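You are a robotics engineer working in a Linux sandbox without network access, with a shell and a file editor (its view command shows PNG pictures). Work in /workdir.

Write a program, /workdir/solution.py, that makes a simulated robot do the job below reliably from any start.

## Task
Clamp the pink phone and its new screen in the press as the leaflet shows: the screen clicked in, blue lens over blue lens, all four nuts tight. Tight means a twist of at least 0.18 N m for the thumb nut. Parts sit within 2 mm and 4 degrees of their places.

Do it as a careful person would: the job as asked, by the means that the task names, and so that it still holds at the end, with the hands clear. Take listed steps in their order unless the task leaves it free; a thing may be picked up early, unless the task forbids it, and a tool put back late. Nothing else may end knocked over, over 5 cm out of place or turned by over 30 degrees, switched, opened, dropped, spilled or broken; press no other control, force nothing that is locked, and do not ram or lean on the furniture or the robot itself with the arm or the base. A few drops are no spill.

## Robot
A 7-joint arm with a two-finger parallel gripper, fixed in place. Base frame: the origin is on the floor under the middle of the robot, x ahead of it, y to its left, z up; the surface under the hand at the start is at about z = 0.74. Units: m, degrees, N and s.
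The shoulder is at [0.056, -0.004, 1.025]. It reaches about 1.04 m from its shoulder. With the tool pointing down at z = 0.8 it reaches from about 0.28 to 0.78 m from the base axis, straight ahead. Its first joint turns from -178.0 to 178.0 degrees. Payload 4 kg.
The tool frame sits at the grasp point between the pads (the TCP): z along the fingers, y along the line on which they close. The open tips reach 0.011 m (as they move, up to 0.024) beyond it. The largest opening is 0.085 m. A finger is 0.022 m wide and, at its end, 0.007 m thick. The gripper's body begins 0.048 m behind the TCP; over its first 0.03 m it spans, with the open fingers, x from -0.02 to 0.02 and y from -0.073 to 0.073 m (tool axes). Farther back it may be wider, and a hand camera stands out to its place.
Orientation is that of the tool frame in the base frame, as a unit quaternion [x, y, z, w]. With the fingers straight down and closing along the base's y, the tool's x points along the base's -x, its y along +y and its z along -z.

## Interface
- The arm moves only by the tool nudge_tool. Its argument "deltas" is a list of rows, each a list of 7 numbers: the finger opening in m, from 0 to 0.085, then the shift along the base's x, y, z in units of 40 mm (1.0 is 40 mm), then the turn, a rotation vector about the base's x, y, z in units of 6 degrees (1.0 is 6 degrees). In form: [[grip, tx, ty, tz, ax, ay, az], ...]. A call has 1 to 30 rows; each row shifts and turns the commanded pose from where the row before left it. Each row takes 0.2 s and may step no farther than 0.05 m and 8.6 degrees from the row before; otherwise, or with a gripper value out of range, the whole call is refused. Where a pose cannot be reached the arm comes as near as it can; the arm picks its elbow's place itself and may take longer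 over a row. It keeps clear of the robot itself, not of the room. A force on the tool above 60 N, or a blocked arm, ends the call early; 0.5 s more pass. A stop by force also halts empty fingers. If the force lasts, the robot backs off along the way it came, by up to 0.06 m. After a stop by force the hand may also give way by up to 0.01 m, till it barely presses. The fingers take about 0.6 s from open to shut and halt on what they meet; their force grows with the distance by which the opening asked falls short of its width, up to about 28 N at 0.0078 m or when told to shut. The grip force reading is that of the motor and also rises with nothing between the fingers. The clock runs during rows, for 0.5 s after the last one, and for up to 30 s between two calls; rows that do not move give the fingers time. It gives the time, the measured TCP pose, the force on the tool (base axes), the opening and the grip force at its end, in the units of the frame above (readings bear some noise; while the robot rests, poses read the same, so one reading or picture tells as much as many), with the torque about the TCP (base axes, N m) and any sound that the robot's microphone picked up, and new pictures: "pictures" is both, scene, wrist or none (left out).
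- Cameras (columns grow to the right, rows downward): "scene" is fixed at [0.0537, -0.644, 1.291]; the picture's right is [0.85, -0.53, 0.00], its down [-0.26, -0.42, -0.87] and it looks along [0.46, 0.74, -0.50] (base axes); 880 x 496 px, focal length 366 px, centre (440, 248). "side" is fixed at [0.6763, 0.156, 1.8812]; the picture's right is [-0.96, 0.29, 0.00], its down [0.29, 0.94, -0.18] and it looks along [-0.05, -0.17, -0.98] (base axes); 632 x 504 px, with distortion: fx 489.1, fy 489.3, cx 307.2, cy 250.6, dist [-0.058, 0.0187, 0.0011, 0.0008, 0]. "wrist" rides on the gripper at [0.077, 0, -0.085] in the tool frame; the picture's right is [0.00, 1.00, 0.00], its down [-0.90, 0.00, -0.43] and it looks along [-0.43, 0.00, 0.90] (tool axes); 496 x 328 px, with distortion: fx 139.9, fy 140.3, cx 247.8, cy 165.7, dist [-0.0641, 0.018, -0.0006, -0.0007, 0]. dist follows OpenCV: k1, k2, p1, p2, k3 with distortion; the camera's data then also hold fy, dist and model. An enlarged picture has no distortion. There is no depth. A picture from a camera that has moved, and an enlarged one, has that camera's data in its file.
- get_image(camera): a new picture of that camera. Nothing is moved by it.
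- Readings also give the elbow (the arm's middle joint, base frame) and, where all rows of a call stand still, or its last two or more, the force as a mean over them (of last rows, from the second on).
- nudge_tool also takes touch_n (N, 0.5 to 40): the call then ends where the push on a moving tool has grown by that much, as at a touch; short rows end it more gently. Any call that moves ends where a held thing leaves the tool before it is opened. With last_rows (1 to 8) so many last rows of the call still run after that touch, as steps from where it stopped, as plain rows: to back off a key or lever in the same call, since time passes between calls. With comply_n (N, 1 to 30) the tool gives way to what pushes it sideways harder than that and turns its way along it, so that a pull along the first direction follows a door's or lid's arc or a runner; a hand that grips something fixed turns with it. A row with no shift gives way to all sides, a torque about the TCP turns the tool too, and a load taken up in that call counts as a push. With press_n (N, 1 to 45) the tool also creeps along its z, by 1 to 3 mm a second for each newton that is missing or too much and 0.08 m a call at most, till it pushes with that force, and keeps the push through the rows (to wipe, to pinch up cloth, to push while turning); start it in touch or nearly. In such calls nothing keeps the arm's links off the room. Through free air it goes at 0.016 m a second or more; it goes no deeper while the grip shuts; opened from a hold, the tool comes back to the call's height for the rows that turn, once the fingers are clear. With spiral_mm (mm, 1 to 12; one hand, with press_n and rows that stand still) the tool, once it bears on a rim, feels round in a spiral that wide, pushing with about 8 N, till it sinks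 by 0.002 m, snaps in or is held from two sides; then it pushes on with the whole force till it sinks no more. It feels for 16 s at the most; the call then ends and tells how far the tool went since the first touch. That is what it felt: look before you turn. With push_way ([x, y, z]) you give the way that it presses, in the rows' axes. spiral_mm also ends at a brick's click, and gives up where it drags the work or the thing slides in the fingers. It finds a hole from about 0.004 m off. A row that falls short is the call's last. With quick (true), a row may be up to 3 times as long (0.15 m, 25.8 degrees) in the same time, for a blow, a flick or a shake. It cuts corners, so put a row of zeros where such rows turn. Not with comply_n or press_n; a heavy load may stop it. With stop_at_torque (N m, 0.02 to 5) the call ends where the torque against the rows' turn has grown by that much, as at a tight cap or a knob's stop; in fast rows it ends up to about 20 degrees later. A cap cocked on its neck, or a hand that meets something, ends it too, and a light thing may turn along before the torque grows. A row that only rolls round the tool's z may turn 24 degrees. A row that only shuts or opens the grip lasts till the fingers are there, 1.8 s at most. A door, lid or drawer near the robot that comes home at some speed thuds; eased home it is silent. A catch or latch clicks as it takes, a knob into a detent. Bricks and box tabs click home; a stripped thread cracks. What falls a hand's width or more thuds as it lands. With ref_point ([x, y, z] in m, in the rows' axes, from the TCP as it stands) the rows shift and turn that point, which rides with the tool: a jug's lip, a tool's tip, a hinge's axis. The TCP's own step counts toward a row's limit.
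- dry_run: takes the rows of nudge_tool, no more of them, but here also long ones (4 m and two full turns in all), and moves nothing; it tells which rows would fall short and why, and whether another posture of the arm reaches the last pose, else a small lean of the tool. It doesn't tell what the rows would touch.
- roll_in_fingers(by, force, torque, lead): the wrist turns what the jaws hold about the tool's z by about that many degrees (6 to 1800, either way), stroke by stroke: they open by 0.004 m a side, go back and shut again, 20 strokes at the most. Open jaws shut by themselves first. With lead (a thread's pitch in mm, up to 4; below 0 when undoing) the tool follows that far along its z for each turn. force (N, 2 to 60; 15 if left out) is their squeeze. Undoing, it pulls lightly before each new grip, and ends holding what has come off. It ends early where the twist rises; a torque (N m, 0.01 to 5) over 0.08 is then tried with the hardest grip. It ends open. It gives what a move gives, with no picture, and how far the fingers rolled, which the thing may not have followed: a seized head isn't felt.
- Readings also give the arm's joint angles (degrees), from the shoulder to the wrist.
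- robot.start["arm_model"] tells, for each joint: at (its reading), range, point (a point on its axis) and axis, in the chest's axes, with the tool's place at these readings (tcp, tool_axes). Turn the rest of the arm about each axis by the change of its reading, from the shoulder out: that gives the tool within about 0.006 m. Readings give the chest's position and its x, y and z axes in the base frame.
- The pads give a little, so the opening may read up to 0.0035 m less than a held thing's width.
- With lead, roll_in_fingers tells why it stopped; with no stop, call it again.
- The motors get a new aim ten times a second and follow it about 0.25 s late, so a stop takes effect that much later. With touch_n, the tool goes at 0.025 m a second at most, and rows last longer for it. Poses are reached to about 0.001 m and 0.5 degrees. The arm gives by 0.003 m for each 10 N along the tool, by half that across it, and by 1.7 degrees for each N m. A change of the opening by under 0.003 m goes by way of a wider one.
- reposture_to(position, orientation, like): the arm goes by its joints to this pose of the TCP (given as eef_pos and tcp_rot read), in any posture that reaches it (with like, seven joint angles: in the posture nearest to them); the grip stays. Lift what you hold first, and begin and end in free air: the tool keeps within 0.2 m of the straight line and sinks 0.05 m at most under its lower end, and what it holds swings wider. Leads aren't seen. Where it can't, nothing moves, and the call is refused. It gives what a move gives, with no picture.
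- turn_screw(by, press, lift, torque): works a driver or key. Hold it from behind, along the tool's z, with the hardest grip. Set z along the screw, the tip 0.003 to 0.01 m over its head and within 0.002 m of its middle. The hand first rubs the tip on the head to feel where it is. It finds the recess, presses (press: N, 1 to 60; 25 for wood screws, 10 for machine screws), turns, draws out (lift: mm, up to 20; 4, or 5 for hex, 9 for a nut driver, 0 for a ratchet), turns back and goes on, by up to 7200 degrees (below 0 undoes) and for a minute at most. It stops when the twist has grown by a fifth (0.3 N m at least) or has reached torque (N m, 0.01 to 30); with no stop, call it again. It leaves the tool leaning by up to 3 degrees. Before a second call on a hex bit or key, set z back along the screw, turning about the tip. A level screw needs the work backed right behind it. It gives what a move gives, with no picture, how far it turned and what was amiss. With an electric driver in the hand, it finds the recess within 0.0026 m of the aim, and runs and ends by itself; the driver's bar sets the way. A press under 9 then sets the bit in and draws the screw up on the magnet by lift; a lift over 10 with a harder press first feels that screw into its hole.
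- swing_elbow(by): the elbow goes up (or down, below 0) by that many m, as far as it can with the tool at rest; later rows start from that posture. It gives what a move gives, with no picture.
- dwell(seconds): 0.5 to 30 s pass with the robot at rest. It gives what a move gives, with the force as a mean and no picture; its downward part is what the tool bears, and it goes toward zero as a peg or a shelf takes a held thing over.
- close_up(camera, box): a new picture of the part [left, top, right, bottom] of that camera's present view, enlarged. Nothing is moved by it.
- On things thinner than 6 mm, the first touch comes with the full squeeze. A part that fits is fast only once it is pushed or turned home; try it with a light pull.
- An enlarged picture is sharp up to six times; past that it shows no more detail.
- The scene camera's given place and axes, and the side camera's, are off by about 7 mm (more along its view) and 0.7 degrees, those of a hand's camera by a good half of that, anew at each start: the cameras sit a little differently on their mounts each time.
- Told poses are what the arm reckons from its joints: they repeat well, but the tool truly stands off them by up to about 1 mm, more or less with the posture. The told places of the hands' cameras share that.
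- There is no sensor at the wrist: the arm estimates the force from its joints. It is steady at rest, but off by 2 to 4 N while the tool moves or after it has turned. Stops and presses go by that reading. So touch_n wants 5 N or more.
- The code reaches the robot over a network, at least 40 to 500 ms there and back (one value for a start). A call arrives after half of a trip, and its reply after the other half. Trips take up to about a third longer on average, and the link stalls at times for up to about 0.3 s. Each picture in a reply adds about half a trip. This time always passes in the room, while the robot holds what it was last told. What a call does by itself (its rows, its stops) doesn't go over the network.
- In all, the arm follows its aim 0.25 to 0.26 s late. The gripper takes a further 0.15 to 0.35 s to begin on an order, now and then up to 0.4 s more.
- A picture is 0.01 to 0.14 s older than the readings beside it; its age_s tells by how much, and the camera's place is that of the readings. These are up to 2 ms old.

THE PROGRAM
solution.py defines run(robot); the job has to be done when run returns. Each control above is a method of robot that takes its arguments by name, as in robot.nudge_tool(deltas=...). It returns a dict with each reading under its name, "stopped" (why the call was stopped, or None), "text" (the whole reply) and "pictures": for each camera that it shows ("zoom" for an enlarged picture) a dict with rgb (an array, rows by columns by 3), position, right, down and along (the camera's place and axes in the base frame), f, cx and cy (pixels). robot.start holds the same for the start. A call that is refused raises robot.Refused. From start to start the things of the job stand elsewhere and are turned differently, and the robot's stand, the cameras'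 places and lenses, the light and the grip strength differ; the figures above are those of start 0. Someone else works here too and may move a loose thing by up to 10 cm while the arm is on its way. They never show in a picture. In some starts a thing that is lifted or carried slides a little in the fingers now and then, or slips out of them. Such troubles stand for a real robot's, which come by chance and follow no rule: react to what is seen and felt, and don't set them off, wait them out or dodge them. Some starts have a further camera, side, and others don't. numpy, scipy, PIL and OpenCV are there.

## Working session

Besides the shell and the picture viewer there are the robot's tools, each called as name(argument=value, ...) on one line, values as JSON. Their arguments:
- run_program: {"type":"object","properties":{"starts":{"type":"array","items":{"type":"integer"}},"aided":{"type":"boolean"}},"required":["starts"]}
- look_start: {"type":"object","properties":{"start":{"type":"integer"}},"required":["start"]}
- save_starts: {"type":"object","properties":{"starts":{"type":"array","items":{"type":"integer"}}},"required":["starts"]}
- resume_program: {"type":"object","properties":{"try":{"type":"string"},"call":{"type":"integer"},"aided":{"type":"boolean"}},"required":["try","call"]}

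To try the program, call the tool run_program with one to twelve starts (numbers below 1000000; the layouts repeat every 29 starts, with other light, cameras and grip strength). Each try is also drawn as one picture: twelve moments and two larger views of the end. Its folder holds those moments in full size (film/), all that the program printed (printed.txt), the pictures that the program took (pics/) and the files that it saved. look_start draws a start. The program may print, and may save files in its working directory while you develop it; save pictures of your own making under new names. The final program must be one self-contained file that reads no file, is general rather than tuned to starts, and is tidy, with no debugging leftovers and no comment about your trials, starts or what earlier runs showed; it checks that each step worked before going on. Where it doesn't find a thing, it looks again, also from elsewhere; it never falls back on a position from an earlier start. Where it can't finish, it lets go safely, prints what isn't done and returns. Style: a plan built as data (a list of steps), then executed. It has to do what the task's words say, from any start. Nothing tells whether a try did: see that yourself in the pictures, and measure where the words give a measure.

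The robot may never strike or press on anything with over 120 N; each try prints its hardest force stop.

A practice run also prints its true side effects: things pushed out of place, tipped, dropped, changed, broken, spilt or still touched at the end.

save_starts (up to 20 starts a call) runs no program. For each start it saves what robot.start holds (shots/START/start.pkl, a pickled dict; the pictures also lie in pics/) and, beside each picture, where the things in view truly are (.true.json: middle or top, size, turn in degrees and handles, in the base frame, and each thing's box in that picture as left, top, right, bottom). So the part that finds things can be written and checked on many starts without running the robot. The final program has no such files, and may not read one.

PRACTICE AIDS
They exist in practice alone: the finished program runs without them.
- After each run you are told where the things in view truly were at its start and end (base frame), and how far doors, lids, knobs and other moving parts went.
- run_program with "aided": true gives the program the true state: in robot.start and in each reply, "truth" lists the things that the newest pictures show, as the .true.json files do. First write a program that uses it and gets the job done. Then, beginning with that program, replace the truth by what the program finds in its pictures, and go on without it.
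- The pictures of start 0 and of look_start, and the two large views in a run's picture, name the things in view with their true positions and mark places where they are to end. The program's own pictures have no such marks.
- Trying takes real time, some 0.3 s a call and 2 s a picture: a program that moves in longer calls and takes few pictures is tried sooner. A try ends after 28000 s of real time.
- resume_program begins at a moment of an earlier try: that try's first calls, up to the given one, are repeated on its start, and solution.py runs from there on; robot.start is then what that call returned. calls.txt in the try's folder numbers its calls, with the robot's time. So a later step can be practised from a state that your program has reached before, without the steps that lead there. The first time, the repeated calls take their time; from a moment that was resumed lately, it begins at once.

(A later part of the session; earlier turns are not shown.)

```bash
cd /workdir/runs; awk '/== 7/{f=1} f' 028_start97/trace.txt | grep -v close_up | cut -c1-150 | awk '/line_up/{n++} n>=2' | head -75 | sed 's/ j=\[[^]]*\]//'
```

```text
 < line_up [[640.9 173.8 799.4] 90.2]
 > line_up [[-1.6  0.  30. ] 180.0] 0.0070
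642 nudge delta=2 t=925.0 p=[0.6408,0.1741,0.8064] F=[3.3,-0.8,0.2] w=0.0589  
   m073 look_in_hand pressure plate fit=0.99 all=0.99 looks=1.00 d=[ 0.8 -0.3 -0.3] r=[0.  0.4 0.2] true-seen=[-1.   1.  -0.2] tilt 0
   m074 look_in_hand pressure plate fit=0.97 all=0.98 looks=1.00 d=[ 0.8 -0.2 -0.5] r=[0.  0.6 0.1] true-seen=[-1.   1.  -0.1] tilt 0
   m075 look_in_hand press fit=0.97 all=0.98 looks=1.00 d=[ 0.3 -0.2  0.1] r=[-0.  0. -0.] 
 < line_up [[640.4 173.8 800.1] 90.1]
644 nudge delta=1 touch=10 t=926.1 p=[0.6399,0.1735,0.8034] F=[-0.7,-1.4,-3.0] w=0.0589  
645 nudge delta=1 t=926.9 p=[0.6406,0.1737,0.8037] F=[-2.0,-1.8,-3.9] w=0.0589  
646 nudge delta=1 t=927.8 p=[0.641,0.1738,0.8043] F=[-2.6,-1.3,-3.9] w=0.0589  
647 nudge delta=1 t=928.6 p=[0.6399,0.1746,0.8036] F=[-2.8,-0.4,-2.7] w=0.0589  
648 nudge delta=1 t=929.5 p=[0.6406,0.1739,0.8042] F=[-2.7,0.3,-3.0] w=0.0589  
649 nudge delta=8 touch=6 t=931.8 p=[0.6411,0.1741,0.8007] F=[-0.1,-0.5,-0.2] w=0.0589 row 8: TOUCH 
650 nudge delta=5 touch=6 t=933.7 p=[0.6409,0.1738,0.8005] F=[1.0,1.3,0.6] w=0.0589 row 5: TOUCH 
 > let_go
651 nudge delta=3 t=935.3 p=[0.6409,0.174,0.8006] F=[0.5,1.6,0.5] w=0.0705  
652 nudge delta=4 t=936.7 p=[0.6406,0.1737,0.8353] F=[0.2,1.1,-1.3] w=0.0705  
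 > lies_home <pressure plate [641.1 172.1 785.1] yaw 89.9 tilt 0.7 q 0.00*1.00> [[640.8 170.6 784.6] -89.9] 0.0007
 > seen_near <pressure plate [641.1 172.1 785.1] yaw 89.9 tilt 0.7 q 0.00*1.00> [[640.8 170.6 784.6] -89.9] 0.0080
   m076 remeasure pressure plate fit=0.96 all=0.97 looks=1.00 d=[ 1.5  0.1 -0. ] r=[0.1 0.1 0. ] true-seen=[-1.1 -0.6 -0. ] tilt 1
 < seen_near True
 > feel_top [[640.8 170.6 784.6] -89.9] 0.0120
654 nudge delta=3 t=939.0 p=[0.6407,0.1738,0.8351] F=[0.1,1.7,-1.1] w=0.0  
655 nudge delta=3 touch=10 t=940.2 p=[0.6408,0.1707,0.8243] F=[0.1,-0.8,0.8] w=0.0  
656 nudge delta=30 touch=6 t=944.7 p=[0.6407,0.171,0.8093] F=[0.3,-0.8,1.5] w=0.0 row 20: TOUCH 
657 nudge delta=17 touch=6 t=946.5 p=[0.6409,0.1711,0.8093] F=[-0.5,-0.9,1.9] w=0.0 row 5: TOUCH 
658 nudge delta=4 t=947.9 p=[0.6404,0.1708,0.8389] F=[-1.8,1.0,1.6] w=0.0  
 < feel_top 0.0009
 > coax <pressure plate [641.1 173.6 785. ] yaw 89.9 tilt 0.6 q 0.00*1.00> [[640.8 170.6 784.6] -89.9]
659 nudge delta=3 t=949.5 p=[0.6404,0.171,0.8389] F=[-2.0,0.6,2.3] w=0.0248  
660 nudge delta=5 touch=10 t=951.2 p=[0.6409,0.1736,0.8142] F=[1.0,-0.8,0.0] w=0.0248  
661 nudge delta=12 touch=6 t=953.8 p=[0.6412,0.1737,0.8094] F=[1.1,0.0,0.9] w=0.0248 row 10: TOUCH 
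662 nudge delta=7 touch=6 t=955.6 p=[0.6413,0.1738,0.8094] F=[-0.3,-0.6,0.4] w=0.0248 row 6: TOUCH 
663 nudge delta=1 t=956.5 p=[0.6415,0.1738,0.8093] F=[-0.7,-0.9,3.7] w=0.0248  
664 nudge delta=7 t=958.5 p=[0.6411,0.1731,0.8092] F=[0.7,1.7,5.1] w=0.0248  
665 nudge delta=5 t=960.1 p=[0.6406,0.1707,0.8091] F=[0.7,2.4,4.4] w=0.0248  
666 nudge delta=2 t=961.2 p=[0.6407,0.1703,0.8091] F=[-0.4,2.0,3.9] w=0.0248  
667 nudge delta=2 t=962.2 p=[0.6413,0.1702,0.8092] F=[-1.4,1.4,4.4] w=0.0248  
668 nudge delta=2 t=963.2 p=[0.6414,0.1702,0.8092] F=[-1.5,1.2,4.8] w=0.0248  
669 nudge delta=9 t=965.6 p=[0.6422,0.1702,0.8089] F=[-5.9,-1.0,15.9] w=0.0257  {'heard': 'pop'}
670 nudge delta=7 t=967.7 p=[0.6419,0.1696,0.8115] F=[-0.8,0.9,-0.6] w=0.0248  {'heard': 'snap'}
671 nudge delta=7 t=969.7 p=[0.6422,0.1695,0.8439] F=[-2.4,1.1,-1.9] w=0.0699  
 < coax 0.0007
 > seen_near <pressure plate [641.1 173.6 785. ] yaw 89.9 tilt 0.6 q 0.00*1.00> [[640.8 170.6 784.6] -89.9] 0.0080
   m077 remeasure pressure plate fit=0.96 all=0.97 looks=1.00 d=[-1.7 -0.8  0.7] r=[-0.1 -1.1  0. ] true-seen=[-0.9  1.  -0.8] tilt 1
 < seen_near True
 > feel_top [[640.8 170.6 784.6] -89.9] 0.0120
673 nudge delta=3 t=972.0 p=[0.642,0.1696,0.8444] F=[-3.2,0.6,-3.3] w=0.0  
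674 nudge delta=4 touch=10 t=973.4 p=[0.6411,0.1703,0.8243] F=[1.0,-0.7,2.7] w=0.0  
675 nudge delta=30 touch=6 t=977.9 p=[0.6407,0.1704,0.8094] F=[0.2,2.9,0.9] w=0.0 row 19: TOUCH 
676 nudge delta=17 touch=6 t=979.8 p=[0.6408,0.1705,0.8094] F=[-0.4,-1.1,0.2] w=0.0 row 5: TOUCH 
677 nudge delta=4 t=981.2 p=[0.6409,0.1702,0.8396] F=[0.7,-2.5,-2.3] w=0.0  
 < feel_top 0.0010
 > coax <pressure plate [641.9 171.9 785.8] yaw 89.9 tilt 1.6 q 0.00*1.00> [[640.8 169.6 784.6] -89.9]
678 nudge delta=3 t=982.8 p=[0.641,0.1703,0.8394] F=[-0.7,-2.5,-2.2] w=0.0248  
679 nudge delta=5 touch=10 t=984.4 p=[0.6421,0.1718,0.8149] F=[1.5,-0.2,1.9] w=0.0248  
680 nudge delta=13 touch=6 t=987.3 p=[0.6426,0.1722,0.8096] F=[1.2,1.3,1.3] w=0.0248 row 11: TOUCH 
681 nudge delta=7 touch=6 t=989.0 p=[0.6423,0.1719,0.8096] F=[-1.3,1.2,0.6] w=0.0248 row 6: TOUCH 
682 nudge delta=1 t=989.9 p=[0.6424,0.1721,0.8095] F=[-1.5,-0.6,2.5] w=0.0248  
683 nudge delta=6 t=991.7 p=[0.641,0.1715,0.809] F=[-1.4,0.0,2.5] w=0.0248  
684 nudge delta=4 t=993.1 p=[0.641,0.1708,0.8092] F=[-1.5,0.3,2.8] w=0.0248  
685 nudge delta=3 t=994.4 p=[0.6408,0.1701,0.809] F=[-1.1,1.5,2.7] w=0.0248  
686 nudge delta=2 t=995.4 p=[0.6412,0.1696,0.809] F=[-3.1,1.5,3.0] w=0.0248  
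687 nudge delta=9 t=997.8 p=[0.6417,0.1696,0.8087] F=[-5.8,0.1,14.6] w=0.0257  {'heard': 'pop'}
688 nudge delta=7 t=999.8 p=[0.6416,0.1669,0.8114] F=[-1.1,0.7,-1.1] w=0.0248  {'heard': 'snap'}
689 nudge delta=7 t=1001.9 p=[0.6418,0.1664,0.8444] F=[-1.9,-0.4,-2.9] w=0.0705  
 < coax 0.0005
 > seen_near <pressure plate [641.9 171.9 785.8] yaw 89.9 tilt 1.6 q 0.00*1.00> [[640.8 170.6 784.6] -89.9] 0.0080
   m078 remeasure pressure plate fit=0.95 all=0.96 looks=1.00 d=[0.2 0.  0.2] r=[-0.1 -0.1 -0.1] true-seen=[-0.8 -0.2 -0.9] tilt 1
 < seen_near True
 > feel_top [[640.8 170.6 784.6] -89.9] 0.0120
691 nudge delta=3 t=1004.0 p=[0.6417,0.1667,0.8436] F=[-1.7,-1.2,-2.8] w=0.0  
692 nudge delta=5 touch=10 t=1005.6 p=[0.6408,0.1716,0.8238] F=[-0.1,0.0,1.6] w=0.0  
693 nudge delta=30 touch=6 t=1010.0 p=[0.6408,0.1715,0.8096] F=[-2.0,0.4,0.5] w=0.0 row 19: TOUCH 
694 nudge delta=18 touch=6 t=1011.8 p=[0.6409,0.1715,0.8096] F=[0.3,0.1,-0.6] w=0.0 row 6: TOUCH 
```

```bash
cd /workdir/runs; awk '/== 7/{f=1} f' 027_start69/trace.txt | grep -E "look_in_hand|remeasure|feel_top 0|line_up \[\[6|!!|DROP|study" | cut -c1-150 | head -42
```

```text
   m059 remeasure pressure plate fit=0.95 all=0.96 looks=1.00 d=[ 0.6 -0.  -0.4] r=[0.  0.1 0.1] true-seen=[-0.2 -1.5  0.5] tilt 0
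   DROP pressure plate [0.6249, -0.1152, 0.8548]
!! lay on the plate: the arm stopped short (stopped in row 1: the held thing left the tool)
   m060 remeasure pressure plate fit=0.98 all=0.98 looks=1.00 d=[ 0.8 -0.2 -0.2] r=[0.  0.2 0.1] true-seen=[-0.7 -1.   0.5] tilt 0
!! lay on the plate: the arm stopped short (stopped in row 1: the held thing left the tool; the commanded pose is now the measured one)
   m061 remeasure pressure plate fit=0.96 all=0.96 looks=1.00 d=[-0.9 -0.2  0.3] r=[ 0.5 -0.8  0. ] true-seen=[ 0.2  0.  -0.3] tilt 2
   m062 remeasure pressure plate fit=0.95 all=0.96 looks=1.00 d=[-0.6 -0.2 -0.6] r=[ 0.   0.  -0.2] true-seen=[ 0.1 -0.2  0.6] tilt 2
   m063 study 4 views cpu 9 <pressure plate [636.2 120.8 784.7] yaw 88.8 tilt 3.2 q 0.86*1.00> true-seen=[-0.  -0.8  0.3] tilt 2
   m064 look_in_hand pressure plate fit=0.00 all=0.89 looks=1.00 d=[-1.7  0.3 -0.1] r=[ 0.  -0.   0.2] true-seen=[-0.6  0.1  1. ] tilt 1
   m065 look_in_hand pressure plate fit=0.00 all=0.93 looks=1.00 d=[-1.8  0.4 -1.2] r=[ 0.  -1.3  0.1] true-seen=[-0.5  0.1  2.1] tilt 1
   m066 look_in_hand press fit=1.00 all=1.00 looks=1.00 d=[-0.1 -0.  -0. ] r=[-0. -0.  0.] 
 < line_up [[639.7 123.7 796.5] 89.9]
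   m067 look_in_hand pressure plate fit=0.00 all=0.97 looks=1.00 d=[ 0.4  0.2 -0. ] r=[-0.  -0.1 -0.2] true-seen=[0.2 1.2 1.3] tilt 1
   m068 look_in_hand pressure plate fit=0.00 all=0.97 looks=1.00 d=[ 0.4  0.2 -0.4] r=[ 0.  -0.8 -0.2] true-seen=[0.2 1.2 1.6] tilt 1
   m069 look_in_hand press fit=1.00 all=1.00 looks=1.00 d=[ 0.1 -0.   0. ] r=[0. 0. 0.] 
 < line_up [[639.9 123.5 796.9] 90.0]
   m070 remeasure pressure plate fit=0.89 all=0.90 looks=1.00 d=[1.  0.1 0.2] r=[-0.1 -0.9  0.1] true-seen=[0.1 0.1 0.4] tilt 1
 < feel_top 0.0010
!! lay on the plate: the pressure plate does not sit in its place
   m071 remeasure pressure plate fit=0.95 all=0.95 looks=1.00 d=[-0.2 -0.1  0.2] r=[-0.5  0.  -0.2] true-seen=[ 0.2  0.6 -0.8] tilt 1
 < feel_top 0.0008
   m072 remeasure pressure plate fit=0.91 all=0.92 looks=1.00 d=[-0.1 -0.6  0.4] r=[-0.   0.  -0.1] true-seen=[-0.3  0.5 -1. ] tilt 1
   m073 study 4 views cpu 1 <pressure plate [640.3 122.9 785.6] yaw 90.5 tilt 1.6 q 0.88*1.00> true-seen=[-0.2  0.  -0.6] tilt 1
   m074 look_in_hand pressure plate fit=0.00 all=0.86 looks=1.00 d=[-0.4 -0.6 -0.2] r=[-0.   0.3 -0.1] true-seen=[-0.2  0.5 -0.9] tilt 1
   m075 look_in_hand pressure plate fit=0.00 all=0.83 looks=1.00 d=[-0.5 -0.4 -0.5] r=[-0.   0.6 -0.3] true-seen=[-0.   0.6 -0.6] tilt 1
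   m076 look_in_hand press fit=0.96 all=0.97 looks=1.00 d=[ 0.1 -0.1  0.1] r=[-0.  0.  0.] 
 < line_up [[639.3 122.4 797.1] 90.3]
   m077 look_in_hand pressure plate fit=0.00 all=0.92 looks=1.00 d=[ 0.6  0.5 -0.1] r=[ 0.   0.1 -0.2] true-seen=[-0.2  0.2  0.2] tilt 1
   m078 look_in_hand pressure plate fit=0.00 all=0.95 looks=1.00 d=[ 0.6  0.4 -0.4] r=[ 0.  -0.1 -0. ] true-seen=[-0.3  0.2  0.5] tilt 1
   m079 look_in_hand press fit=1.00 all=1.00 looks=1.00 d=[ 0.1 -0.3 -0. ] r=[-0. -0. -0.] 
 < line_up [[639.4 122.4 797.8] 90.4]
   m080 remeasure pressure plate fit=0.93 all=0.94 looks=1.00 d=[2.8 0.5 0.3] r=[ 0.1 -0.  -0.2] true-seen=[-0.1 -1.5  0.1] tilt 1
 < feel_top 0.0008
!! lay on the plate: the pressure plate does not sit in its place
   m081 remeasure pressure plate fit=0.95 all=0.96 looks=1.00 d=[-0.3  0.   0.8] r=[-0.2 -1.1  0.3] true-seen=[-0.  -0.8 -0.7] tilt 1
 < feel_top 0.0010
   m082 remeasure pressure plate fit=0.95 all=0.95 looks=1.00 d=[ 0.9 -0.6  0.3] r=[-0.  -0.   0.1] true-seen=[-0.6 -1.9 -0.2] tilt 1
   m083 study 4 views cpu 3 <pressure plate [640.1 122.7 785.1] yaw 90.3 tilt 1.4 q 0.88*1.00> true-seen=[-0.2 -0.8 -0.1] tilt 1
!! lay on the plate: the pressure plate is not in the fingers
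   m084 remeasure pressure plate fit=0.94 all=0.95 looks=1.00 d=[ 0.1 -0.3  0.7] r=[-0.1 -0.9  0.2] true-seen=[-0.5 -0.9 -0.6] tilt 1
 < feel_top 0.0008
   m085 remeasure pressure plate fit=0.92 all=0.93 looks=1.00 d=[ 0.9 -0.7  0.1] r=[-0.   0.   0.1] true-seen=[ 0.2 -1.6 -0. ] tilt 1
```

```bash
cd /workdir/runs; for f in 02[5678]_start*/trace.txt; do awk -v n=$f '/== 7/{f=1} /== 8/{f=0} f&&/look_in_hand pressure/{a=$0} f&&/< feel_top/{sub(/.*true-seen=/,"",a); print substr(n,1,12), $3, a; exit}' $f; done | sort -k2 | awk '{printf "%s | ", $0; if (NR%2==0) print ""}' | sed 's/_start/ /g; s/\/t//g; s/tilt/t/g'
```

```text
025 38/ -0.0001 [-0.5  1.2 -1. ] t 0 | 027 90/ -0.0002 [ 0.7 -0.2  0.4] t 0 | 
027 91/ -0.0002 [-0.2  0.4  0.8] t 0 | 026 41/ -0.0002 [-0.3  1.6  0.5] t 0 | 
025 30/ -0.0002 [-0.4  0.9 -0.1] t 0 | 026 63/ -0.0002 [0.  0.1 0.5] t 0 | 
027 87/ -0.0003  | 026 65/ -0.0003 [-0.1  0.4  0.4] t 0 | 
027 72/ -0.0003 [-0.3  1.2  0.9] t 0 | 026 61/ -0.0003 [0.8 1.  1. ] t 2 | 
027 70/ -0.0004 [ 0.3  0.8 -0.3] t 0 | 027 71/ -0.0004 [-0.1  0.3 -0.8] t 1 | 
027 88/ -0.0004 [-0.1 -0.5  0.5] t 2 | 025 40/ -0.0004 [-0.4  0.3  1.3] t 0 | 
027 92/ -0.0004 [-0.5  0.4  0. ] t 0 | 026 60/ -0.0004 [-0.9 -1.1 -1.9] t 0 | 
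026 42/ -0.0004 [0.2 0.6 0.5] t 1 | 027 67/ -0.0008 [0.1 2.  0.2] t 0 | 
026 58/ 0.0000 [ 0.1  0.8 -0.7] t 0 | 026 62/ 0.0000 [-0.2  1.5  0.2] t 0 | 
025 39/ 0.0000 [0.1 0.  0.5] t 1 | 026 64/ 0.0000 [0.7 0.9 0.6] t 0 | 
026 59/ 0.0001 [ 0.4 -0.4  1.4] t 0 | 025 29/ 0.0001 [-0.9 -1.5  0.4] t 1 | 
025 31/ 0.0002 [-0.4  0.9  0.5] t 1 | 028 97/ 0.0009 [-1.   1.  -0.1] t 0 | 
027 69/ 0.0010 [0.2 1.2 1.6] t 1 | 028 116 0.0011 [ 0.  -1.4  0.4] t 0 | 
```

```bash
cd /workdir/runs; for s in 94 95 97 99 100 116; do echo "--- $s"; awk '/== mess stop/{f=1} /== 3/{f=0} f' 028_start$s/trace.txt | grep -E "^ > (pick|put_aside)|study|!! [a-z]|^==|stock|^     <end stop|left the" | cut -c1-150 | head -20; done
```

```text
--- 94
== mess stop
 > pick <end stop [ 775.7 -198.6  763.2] yaw -92.4 tilt 0.0 q 0.99*1.00> <grip h90 l6 t0 a0.0>
 > put_aside
   stock1 cpu 11 missing []
     <end stop [720.  570.2 763.8] yaw 92.3 tilt 0.0 q 0.97*1.00> true-seen=[0.  0.  0.2] tilt 0
     <end stop [ 653.9 -234.7  763.4] yaw -2.8 tilt 0.0 q 0.96*1.00> true-seen=[-0.3  0.7  0.6] tilt 0
== 1 set the first end stop
 > pick <end stop [ 653.9 -234.7  763.4] yaw -2.8 tilt 0.0 q 0.96*1.00> <grip h0 l0.0 t0.0 a0.0>
== 2 set the second end stop
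 > pick <end stop [720.  570.2 763.8] yaw 92.3 tilt 0.0 q 0.97*1.00> <grip h-90 l42 t0 a0.0>
 > put_aside .
 > pick <end stop [415.  530.  763.8] yaw 92.0 tilt 0.0 q 1.00*1.00> <grip h180 l0.0 t0.0 a0.0>
--- 95
== mess stop
 > pick <end stop [ 708.9 -264.3  763.9] yaw 45.9 tilt 0.0 q 0.99*1.00> <grip h-90 l0 t0 a0.0>
 > put_aside
57 nudge delta=2 t=123.6 p=[0.6396,-0.2191,0.8197] F=[2.4,-1.7,-2.7] w=0.0673 j=[-22,54,-3,63,4,63,65] row 1: the held thing left the tool 
!! mess failed Traceback (most recent call last):
main.Trouble: the arm stopped short (stopped in row 1: the held thing left the tool; the commanded pose is now the measured one)
   stock1 cpu 10 missing []
     <end stop [659.7 538.8 764. ] yaw 32.2 tilt 0.0 q 1.00*1.00> true-seen=[-1.  -1.8  0. ] tilt 0
     <end stop [ 582.8 -275.8  764.3] yaw -33.1 tilt 0.0 q 1.00*1.00> true-seen=[-0.7 -0.  -0.3] tilt 180
== 1 set the first end stop
 > pick <end stop [ 582.8 -275.8  764.3] yaw -33.1 tilt 0.0 q 1.00*1.00> <grip h0 l0.0 t0.0 a0.0>
== 2 set the second end stop
 > pick <end stop [659.7 538.8 764. ] yaw 32.2 tilt 0.0 q 1.00*1.00> <grip h0 l18 t0 a0.0>
 > put_aside .
 > pick <end stop [400.  545.  764.1] yaw 31.9 tilt 0.0 q 1.00*1.00> <grip h90 l0.0 t0.0 a0.0>
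--- 97
== mess stop
 > pick <end stop [ 723.  -251.3  764.4] yaw 10.2 tilt 0.0 q 1.00*1.00> <grip h90 l-30 t0 a0.0>
 > put_aside
56 nudge delta=29 t=113.0 p=[0.696,-0.2453,0.7975] F=[0.1,-4.1,0.2] w=0.0672 j=[-32,54,-18,76,19,33,87] row 13: the held thing left the tool 
!! mess failed Traceback (most recent call last):
main.Trouble: the arm stopped short (stopped in row 13: the held thing left the tool; the commanded pose is now the measured one)
   stock1 cpu 9 missing []
     <end stop [755.  554.9 764.6] yaw 101.0 tilt 0.1 q 0.93*1.00> true-seen=[-1.1 -0.6 -0.6] tilt 0
     <end stop [ 723.7 -247.6  764.4] yaw -32.3 tilt 0.0 q 1.00*1.00> true-seen=[-0.4 -0.3 -0.4] tilt 0
== 1 set the first end stop
 > pick <end stop [ 723.7 -247.6  764.4] yaw -32.3 tilt 0.0 q 1.00*1.00> <grip h0 l0.0 t0.0 a0.0>
== 2 set the second end stop
 > pick <end stop [755.  554.9 764.6] yaw 101.0 tilt 0.1 q 0.93*1.00> <grip h-90 l39 t0 a0.0>
 > put_aside .
 > pick <end stop [445.  515.  764.6] yaw 100.9 tilt 0.0 q 1.00*1.00> <grip h180 l0.0 t0.0 a0.0>
--- 99
== mess stop
 > pick <end stop [553.5 480.9 763.6] yaw 121.6 tilt 0.0 q 1.00*1.00> <grip h-90 l-3 t0 a0.0>
 > put_aside
   stock1 cpu 10 missing []
     <end stop [ 682.5 -301.5  762.9] yaw 162.9 tilt 0.1 q 0.99*1.00> true-seen=[-1.4 -0.7  1. ] tilt 0
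     <end stop [459.  471.9 763.9] yaw -148.9 tilt 0.0 q 0.97*1.00> true-seen=[ 0.4 -0.9  0.1] tilt 0
== 1 set the first end stop
 > pick <end stop [459.  471.9 763.9] yaw -148.9 tilt 0.0 q 0.97*1.00> <grip h-90 l0.0 t0.0 a0.0>
== 2 set the second end stop
 > pick <end stop [ 682.5 -301.5  762.9] yaw 162.9 tilt 0.1 q 0.99*1.00> <grip h180 l0.0 t0.0 a0.0>
--- 100
== mess stop
 > pick <end stop [ 733.4 -362.7  764.3] yaw -110.2 tilt 0.0 q 0.91*1.00> <grip h90 l9 t0 a0.0>
 > put_aside
   stock1 cpu 14 missing []
     <end stop [880.3 453.6 763.9] yaw 104.8 tilt 0.0 q 0.94*1.00> true-seen=[-0.6 -0.8  0.1] tilt 0
     <end stop [ 608.7 -339.6  764.2] yaw -19.6 tilt 0.0 q 1.00*1.00> true-seen=[-0.   0.  -0.2] tilt 0
== 1 set the first end stop
 > pick <end stop [ 608.7 -339.6  764.2] yaw -19.6 tilt 0.0 q 1.00*1.00> <grip h0 l0.0 t0.0 a0.0>
!! set the first end stop: the end stop is not in the fingers
   stock2 cpu 10 missing []
     <end stop [879.9 453.2 764. ] yaw 104.8 tilt 0.0 q 1.00*1.00> true-seen=[-0.1 -0.4  0. ] tilt 0
     <end stop [ 557.1 -304.5  764.6] yaw -19.6 tilt 0.0 q 0.99*1.00> true-seen=[ 0.6 -0.1 -0.6] tilt 0
 > pick <end stop [ 557.1 -304.5  764.6] yaw -19.6 tilt 0.0 q 0.99*1.00> <grip h0 l0.0 t0.0 a0.0>
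== 2 set the second end stop
 > pick <end stop [879.9 453.2 764. ] yaw 104.8 tilt 0.0 q 1.00*1.00> <grip h-90 l48 t0 a0.0>
 > put_aside .
 > pick <end stop [505.  470.  764.4] yaw 74.7 tilt 0.0 q 1.00*1.00> <grip h-90 l0.0 t0.0 a0.0>
--- 116
== mess stop
 > pick <end stop [649.6 396.  763.9] yaw -173.1 tilt 0.0 q 0.91*1.00> <grip h90 l-33 t0 a0.0>
 > put_aside
   stock1 cpu 97 missing []
     <end stop [ 831.6 -376.9  763.8] yaw -85.6 tilt 0.0 q 0.93*1.00> true-seen=[-1.6 -1.7  0.1] tilt 0
     <end stop#1 [560.5 391.5 774.1] yaw 66.6 tilt 0.7 q 0.98*1.00> true-seen=[ 0.3 -1.5 -0.1] tilt 90
== 1 set the first end stop
 > pick <end stop#1 [560.5 391.5 774.1] yaw 66.6 tilt 0.7 q 0.98*1.00> <grip h90 l-30 t0 a0.0>
 > put_aside
   stock2 cpu 9 missing []
     <end stop [ 831.6 -376.9  763.5] yaw -85.6 tilt 0.1 q 0.94*1.00> true-seen=[-1.6 -1.7  0.5] tilt 0
     <end stop [475.8 427.1 764.2] yaw -143.0 tilt 0.0 q 0.99*1.00> true-seen=[ 1.  -1.5 -0.2] tilt 0
 > pick <end stop [475.8 427.1 764.2] yaw -143.0 tilt 0.0 q 0.99*1.00> <grip h-90 l0.0 t0.0 a0.0>
!! set the first end stop: the end stop is not in the fingers
168 nudge delta=1 t=292.6 p=[0.4775,0.4254,0.7888] F=[-1.4,-1.1,-0.2] w=0.0673 j=[36,55,-18,71,18,57,70] row 1: the held thing left the tool 
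   stock3 cpu 11 missing []
     <end stop [ 832.6 -376.5  763.9] yaw -85.7 tilt 0.1 q 0.97*1.00> true-seen=[-2.6 -2.   0.1] tilt 0
     <end stop [476.4 426.5 764.2] yaw -143.1 tilt 0.0 q 0.99*1.00> true-seen=[ 0.4 -1.9 -0.2] tilt 0
 > pick <end stop [476.4 426.5 764.2] yaw -143.1 tilt 0.0 q 0.99*1.00> <grip h-90 l0.0 t0.0 a0.0>
221 nudge delta=3 t=365.2 p=[0.6392,-0.1078,0.8395] F=[-1.6,-0.5,-3.2] w=0.0673 j=[7,52,36,72,-31,65,-58] row 3: the held thing left the tool 
```

```bash
cd /workdir/runs; awk '/== mess bar/{f=1} f' 028_start116/trace.txt | grep -E "^ > (pick|put_aside|drag)|study|!! [a-z]|^==|stock|^     <thumb nut#|left the" | cut -c1-150 | head -50; awk '/== 7/{f=1} /== mess bar/{f=0} f' 028_start116/trace.txt | grep -E "^ > (pick|put_aside)|!! [a-z]|< feel|< coax" | cut -c1-150 | tail -22
```

```text
== mess bar
 > pick <cross bar [ 694.8 -293.2  760.2] yaw 92.3 tilt 0.5 q 0.74*1.00> <grip h180 l0.0 t0.0 a0.0>
   stock12 cpu 58 missing []
== 8 set the first bar
 > drag_clear <cross bar [ 654.2 -153.1  750. ] yaw -0.4 tilt 1.6 q 0.89*1.00>
   m122 study 4 views cpu 1 <cross bar [ 654.  -153.5  751. ] yaw -0.5 tilt 1.4 q 0.98*0.97> true-seen=[ 0.  -0.4 -1. ] tilt 0
 > pick <cross bar [ 649.2 -172.   751. ] yaw -0.5 tilt 1.4 q 0.89*1.00> <grip h0 l0.0 t0.0 a0.0>
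   m124 study 4 views cpu 2 <cross bar [ 649.  -172.7  750.8] yaw -1.8 tilt 0.2 q 0.99*1.00> true-seen=[-0.  -1.3 -0.8] tilt 0
== 9 set the second bar
 > pick <cross bar [ 742.  -291.7  760.5] yaw 92.3 tilt 0.5 q 0.81*1.00> <grip h0 l-12 t0 a0.0>
 > put_aside .
1544 nudge delta=11 t=2288.9 p=[0.5846,-0.3986,0.8203] F=[-0.6,0.8,-2.7] w=0.0085 j=[-38,55,-11,63,22,58,113] row 9: the held thing left the tool 
!! set the second bar: the arm stopped short (stopped in row 9: the held thing left the tool; the commanded pose is now the measured one)
   stock13 cpu 46 missing []
 > pick <cross bar [ 690.8 -329.9  761.1] yaw 92.2 tilt 9.1 q 0.90*1.00> <grip h0 l-6 t0 a0.0>
 > put_aside .
 > pick <cross bar [ 505.  -460.   750.4] yaw 92.3 tilt 0.0 q 1.00*1.00> <grip h180 l0.0 t0.0 a0.0>
   m135 study 4 views cpu 2 <cross bar [ 504.9 -460.6  750.7] yaw 92.3 tilt 0.2 q 0.96*1.00> true-seen=[-0.9 -0.4 -0.7] tilt 0
== mess nut
 > pick <thumb nut [ 451.3 -178.1  755.6] yaw 3.1 tilt 0.3 q 0.98*1.00> <grip h90 l-36 t0 a0.0>
 > put_aside
   stock14 cpu 86 missing []
     <thumb nut#4 [ 475.9 -137.7  764.9] yaw -55.3 tilt 4.2 q 0.89*1.00> true-seen=[-0.  -2.6 -0.5] tilt 90
== 10 set nut 1
 > pick <thumb nut [748.9  17.8 753. ] yaw -9.6 tilt 0.6 q 1.00*1.00> <grip h240 l0.0 t0.0 a0.0>
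== 11 set nut 2
 > pick <thumb nut [ 733.7 -156.5  753.2] yaw -26.0 tilt 0.4 q 0.95*1.00> <grip h30 l0.0 t0.0 a0.0>
== 12 set nut 3
 > pick <thumb nut [761.   91.4 753.3] yaw -43.6 tilt 0.8 q 1.00*1.00> <grip h120 l0.0 t0.0 a0.0>
== 13 set nut 4
 > pick <thumb nut#4 [ 475.9 -137.7  764.9] yaw -55.3 tilt 4.2 q 0.89*1.00> <grip h-90 l-24 t0 a0.0>
   m172 study 4 views cpu 37 <thumb nut#4 [ 475.7 -138.6  765.1] yaw -55.9 tilt 0.3 q 0.77*1.00> true-seen=[ 0.2 -0.9 -0.6] tilt 90
 > put_aside
   stock15 cpu 6 missing []
 > pick <thumb nut [ 446.  -168.1  755.1] yaw 23.6 tilt 0.0 q 0.99*1.00> <grip h300 l0.0 t0.0 a0.0>
 < coax 0.0010
 < feel_top 0.0011
 < coax 0.0012
 < feel_top 0.0010
 < coax 0.0009
!! lay on the plate: the pressure plate does not sit in its place
 < feel_top 0.0012
 < coax 0.0009
 < feel_top 0.0009
 < coax 0.0007
 < feel_top 0.0011
 < coax 0.0007
 < feel_top 0.0013
 < coax 0.0009
 < feel_top 0.0013
 < coax 0.0010
 > pick <pressure plate [641.3 -27.5 785.3] yaw 90.1 tilt 1.9 q 0.94*1.00> <grip h180 l0.0 t0.0 a0.0>
 < feel_top 0.0013
 < coax 0.0009
 < feel_top 0.0012
 < coax -0.0004
 < feel_top -0.0001
```

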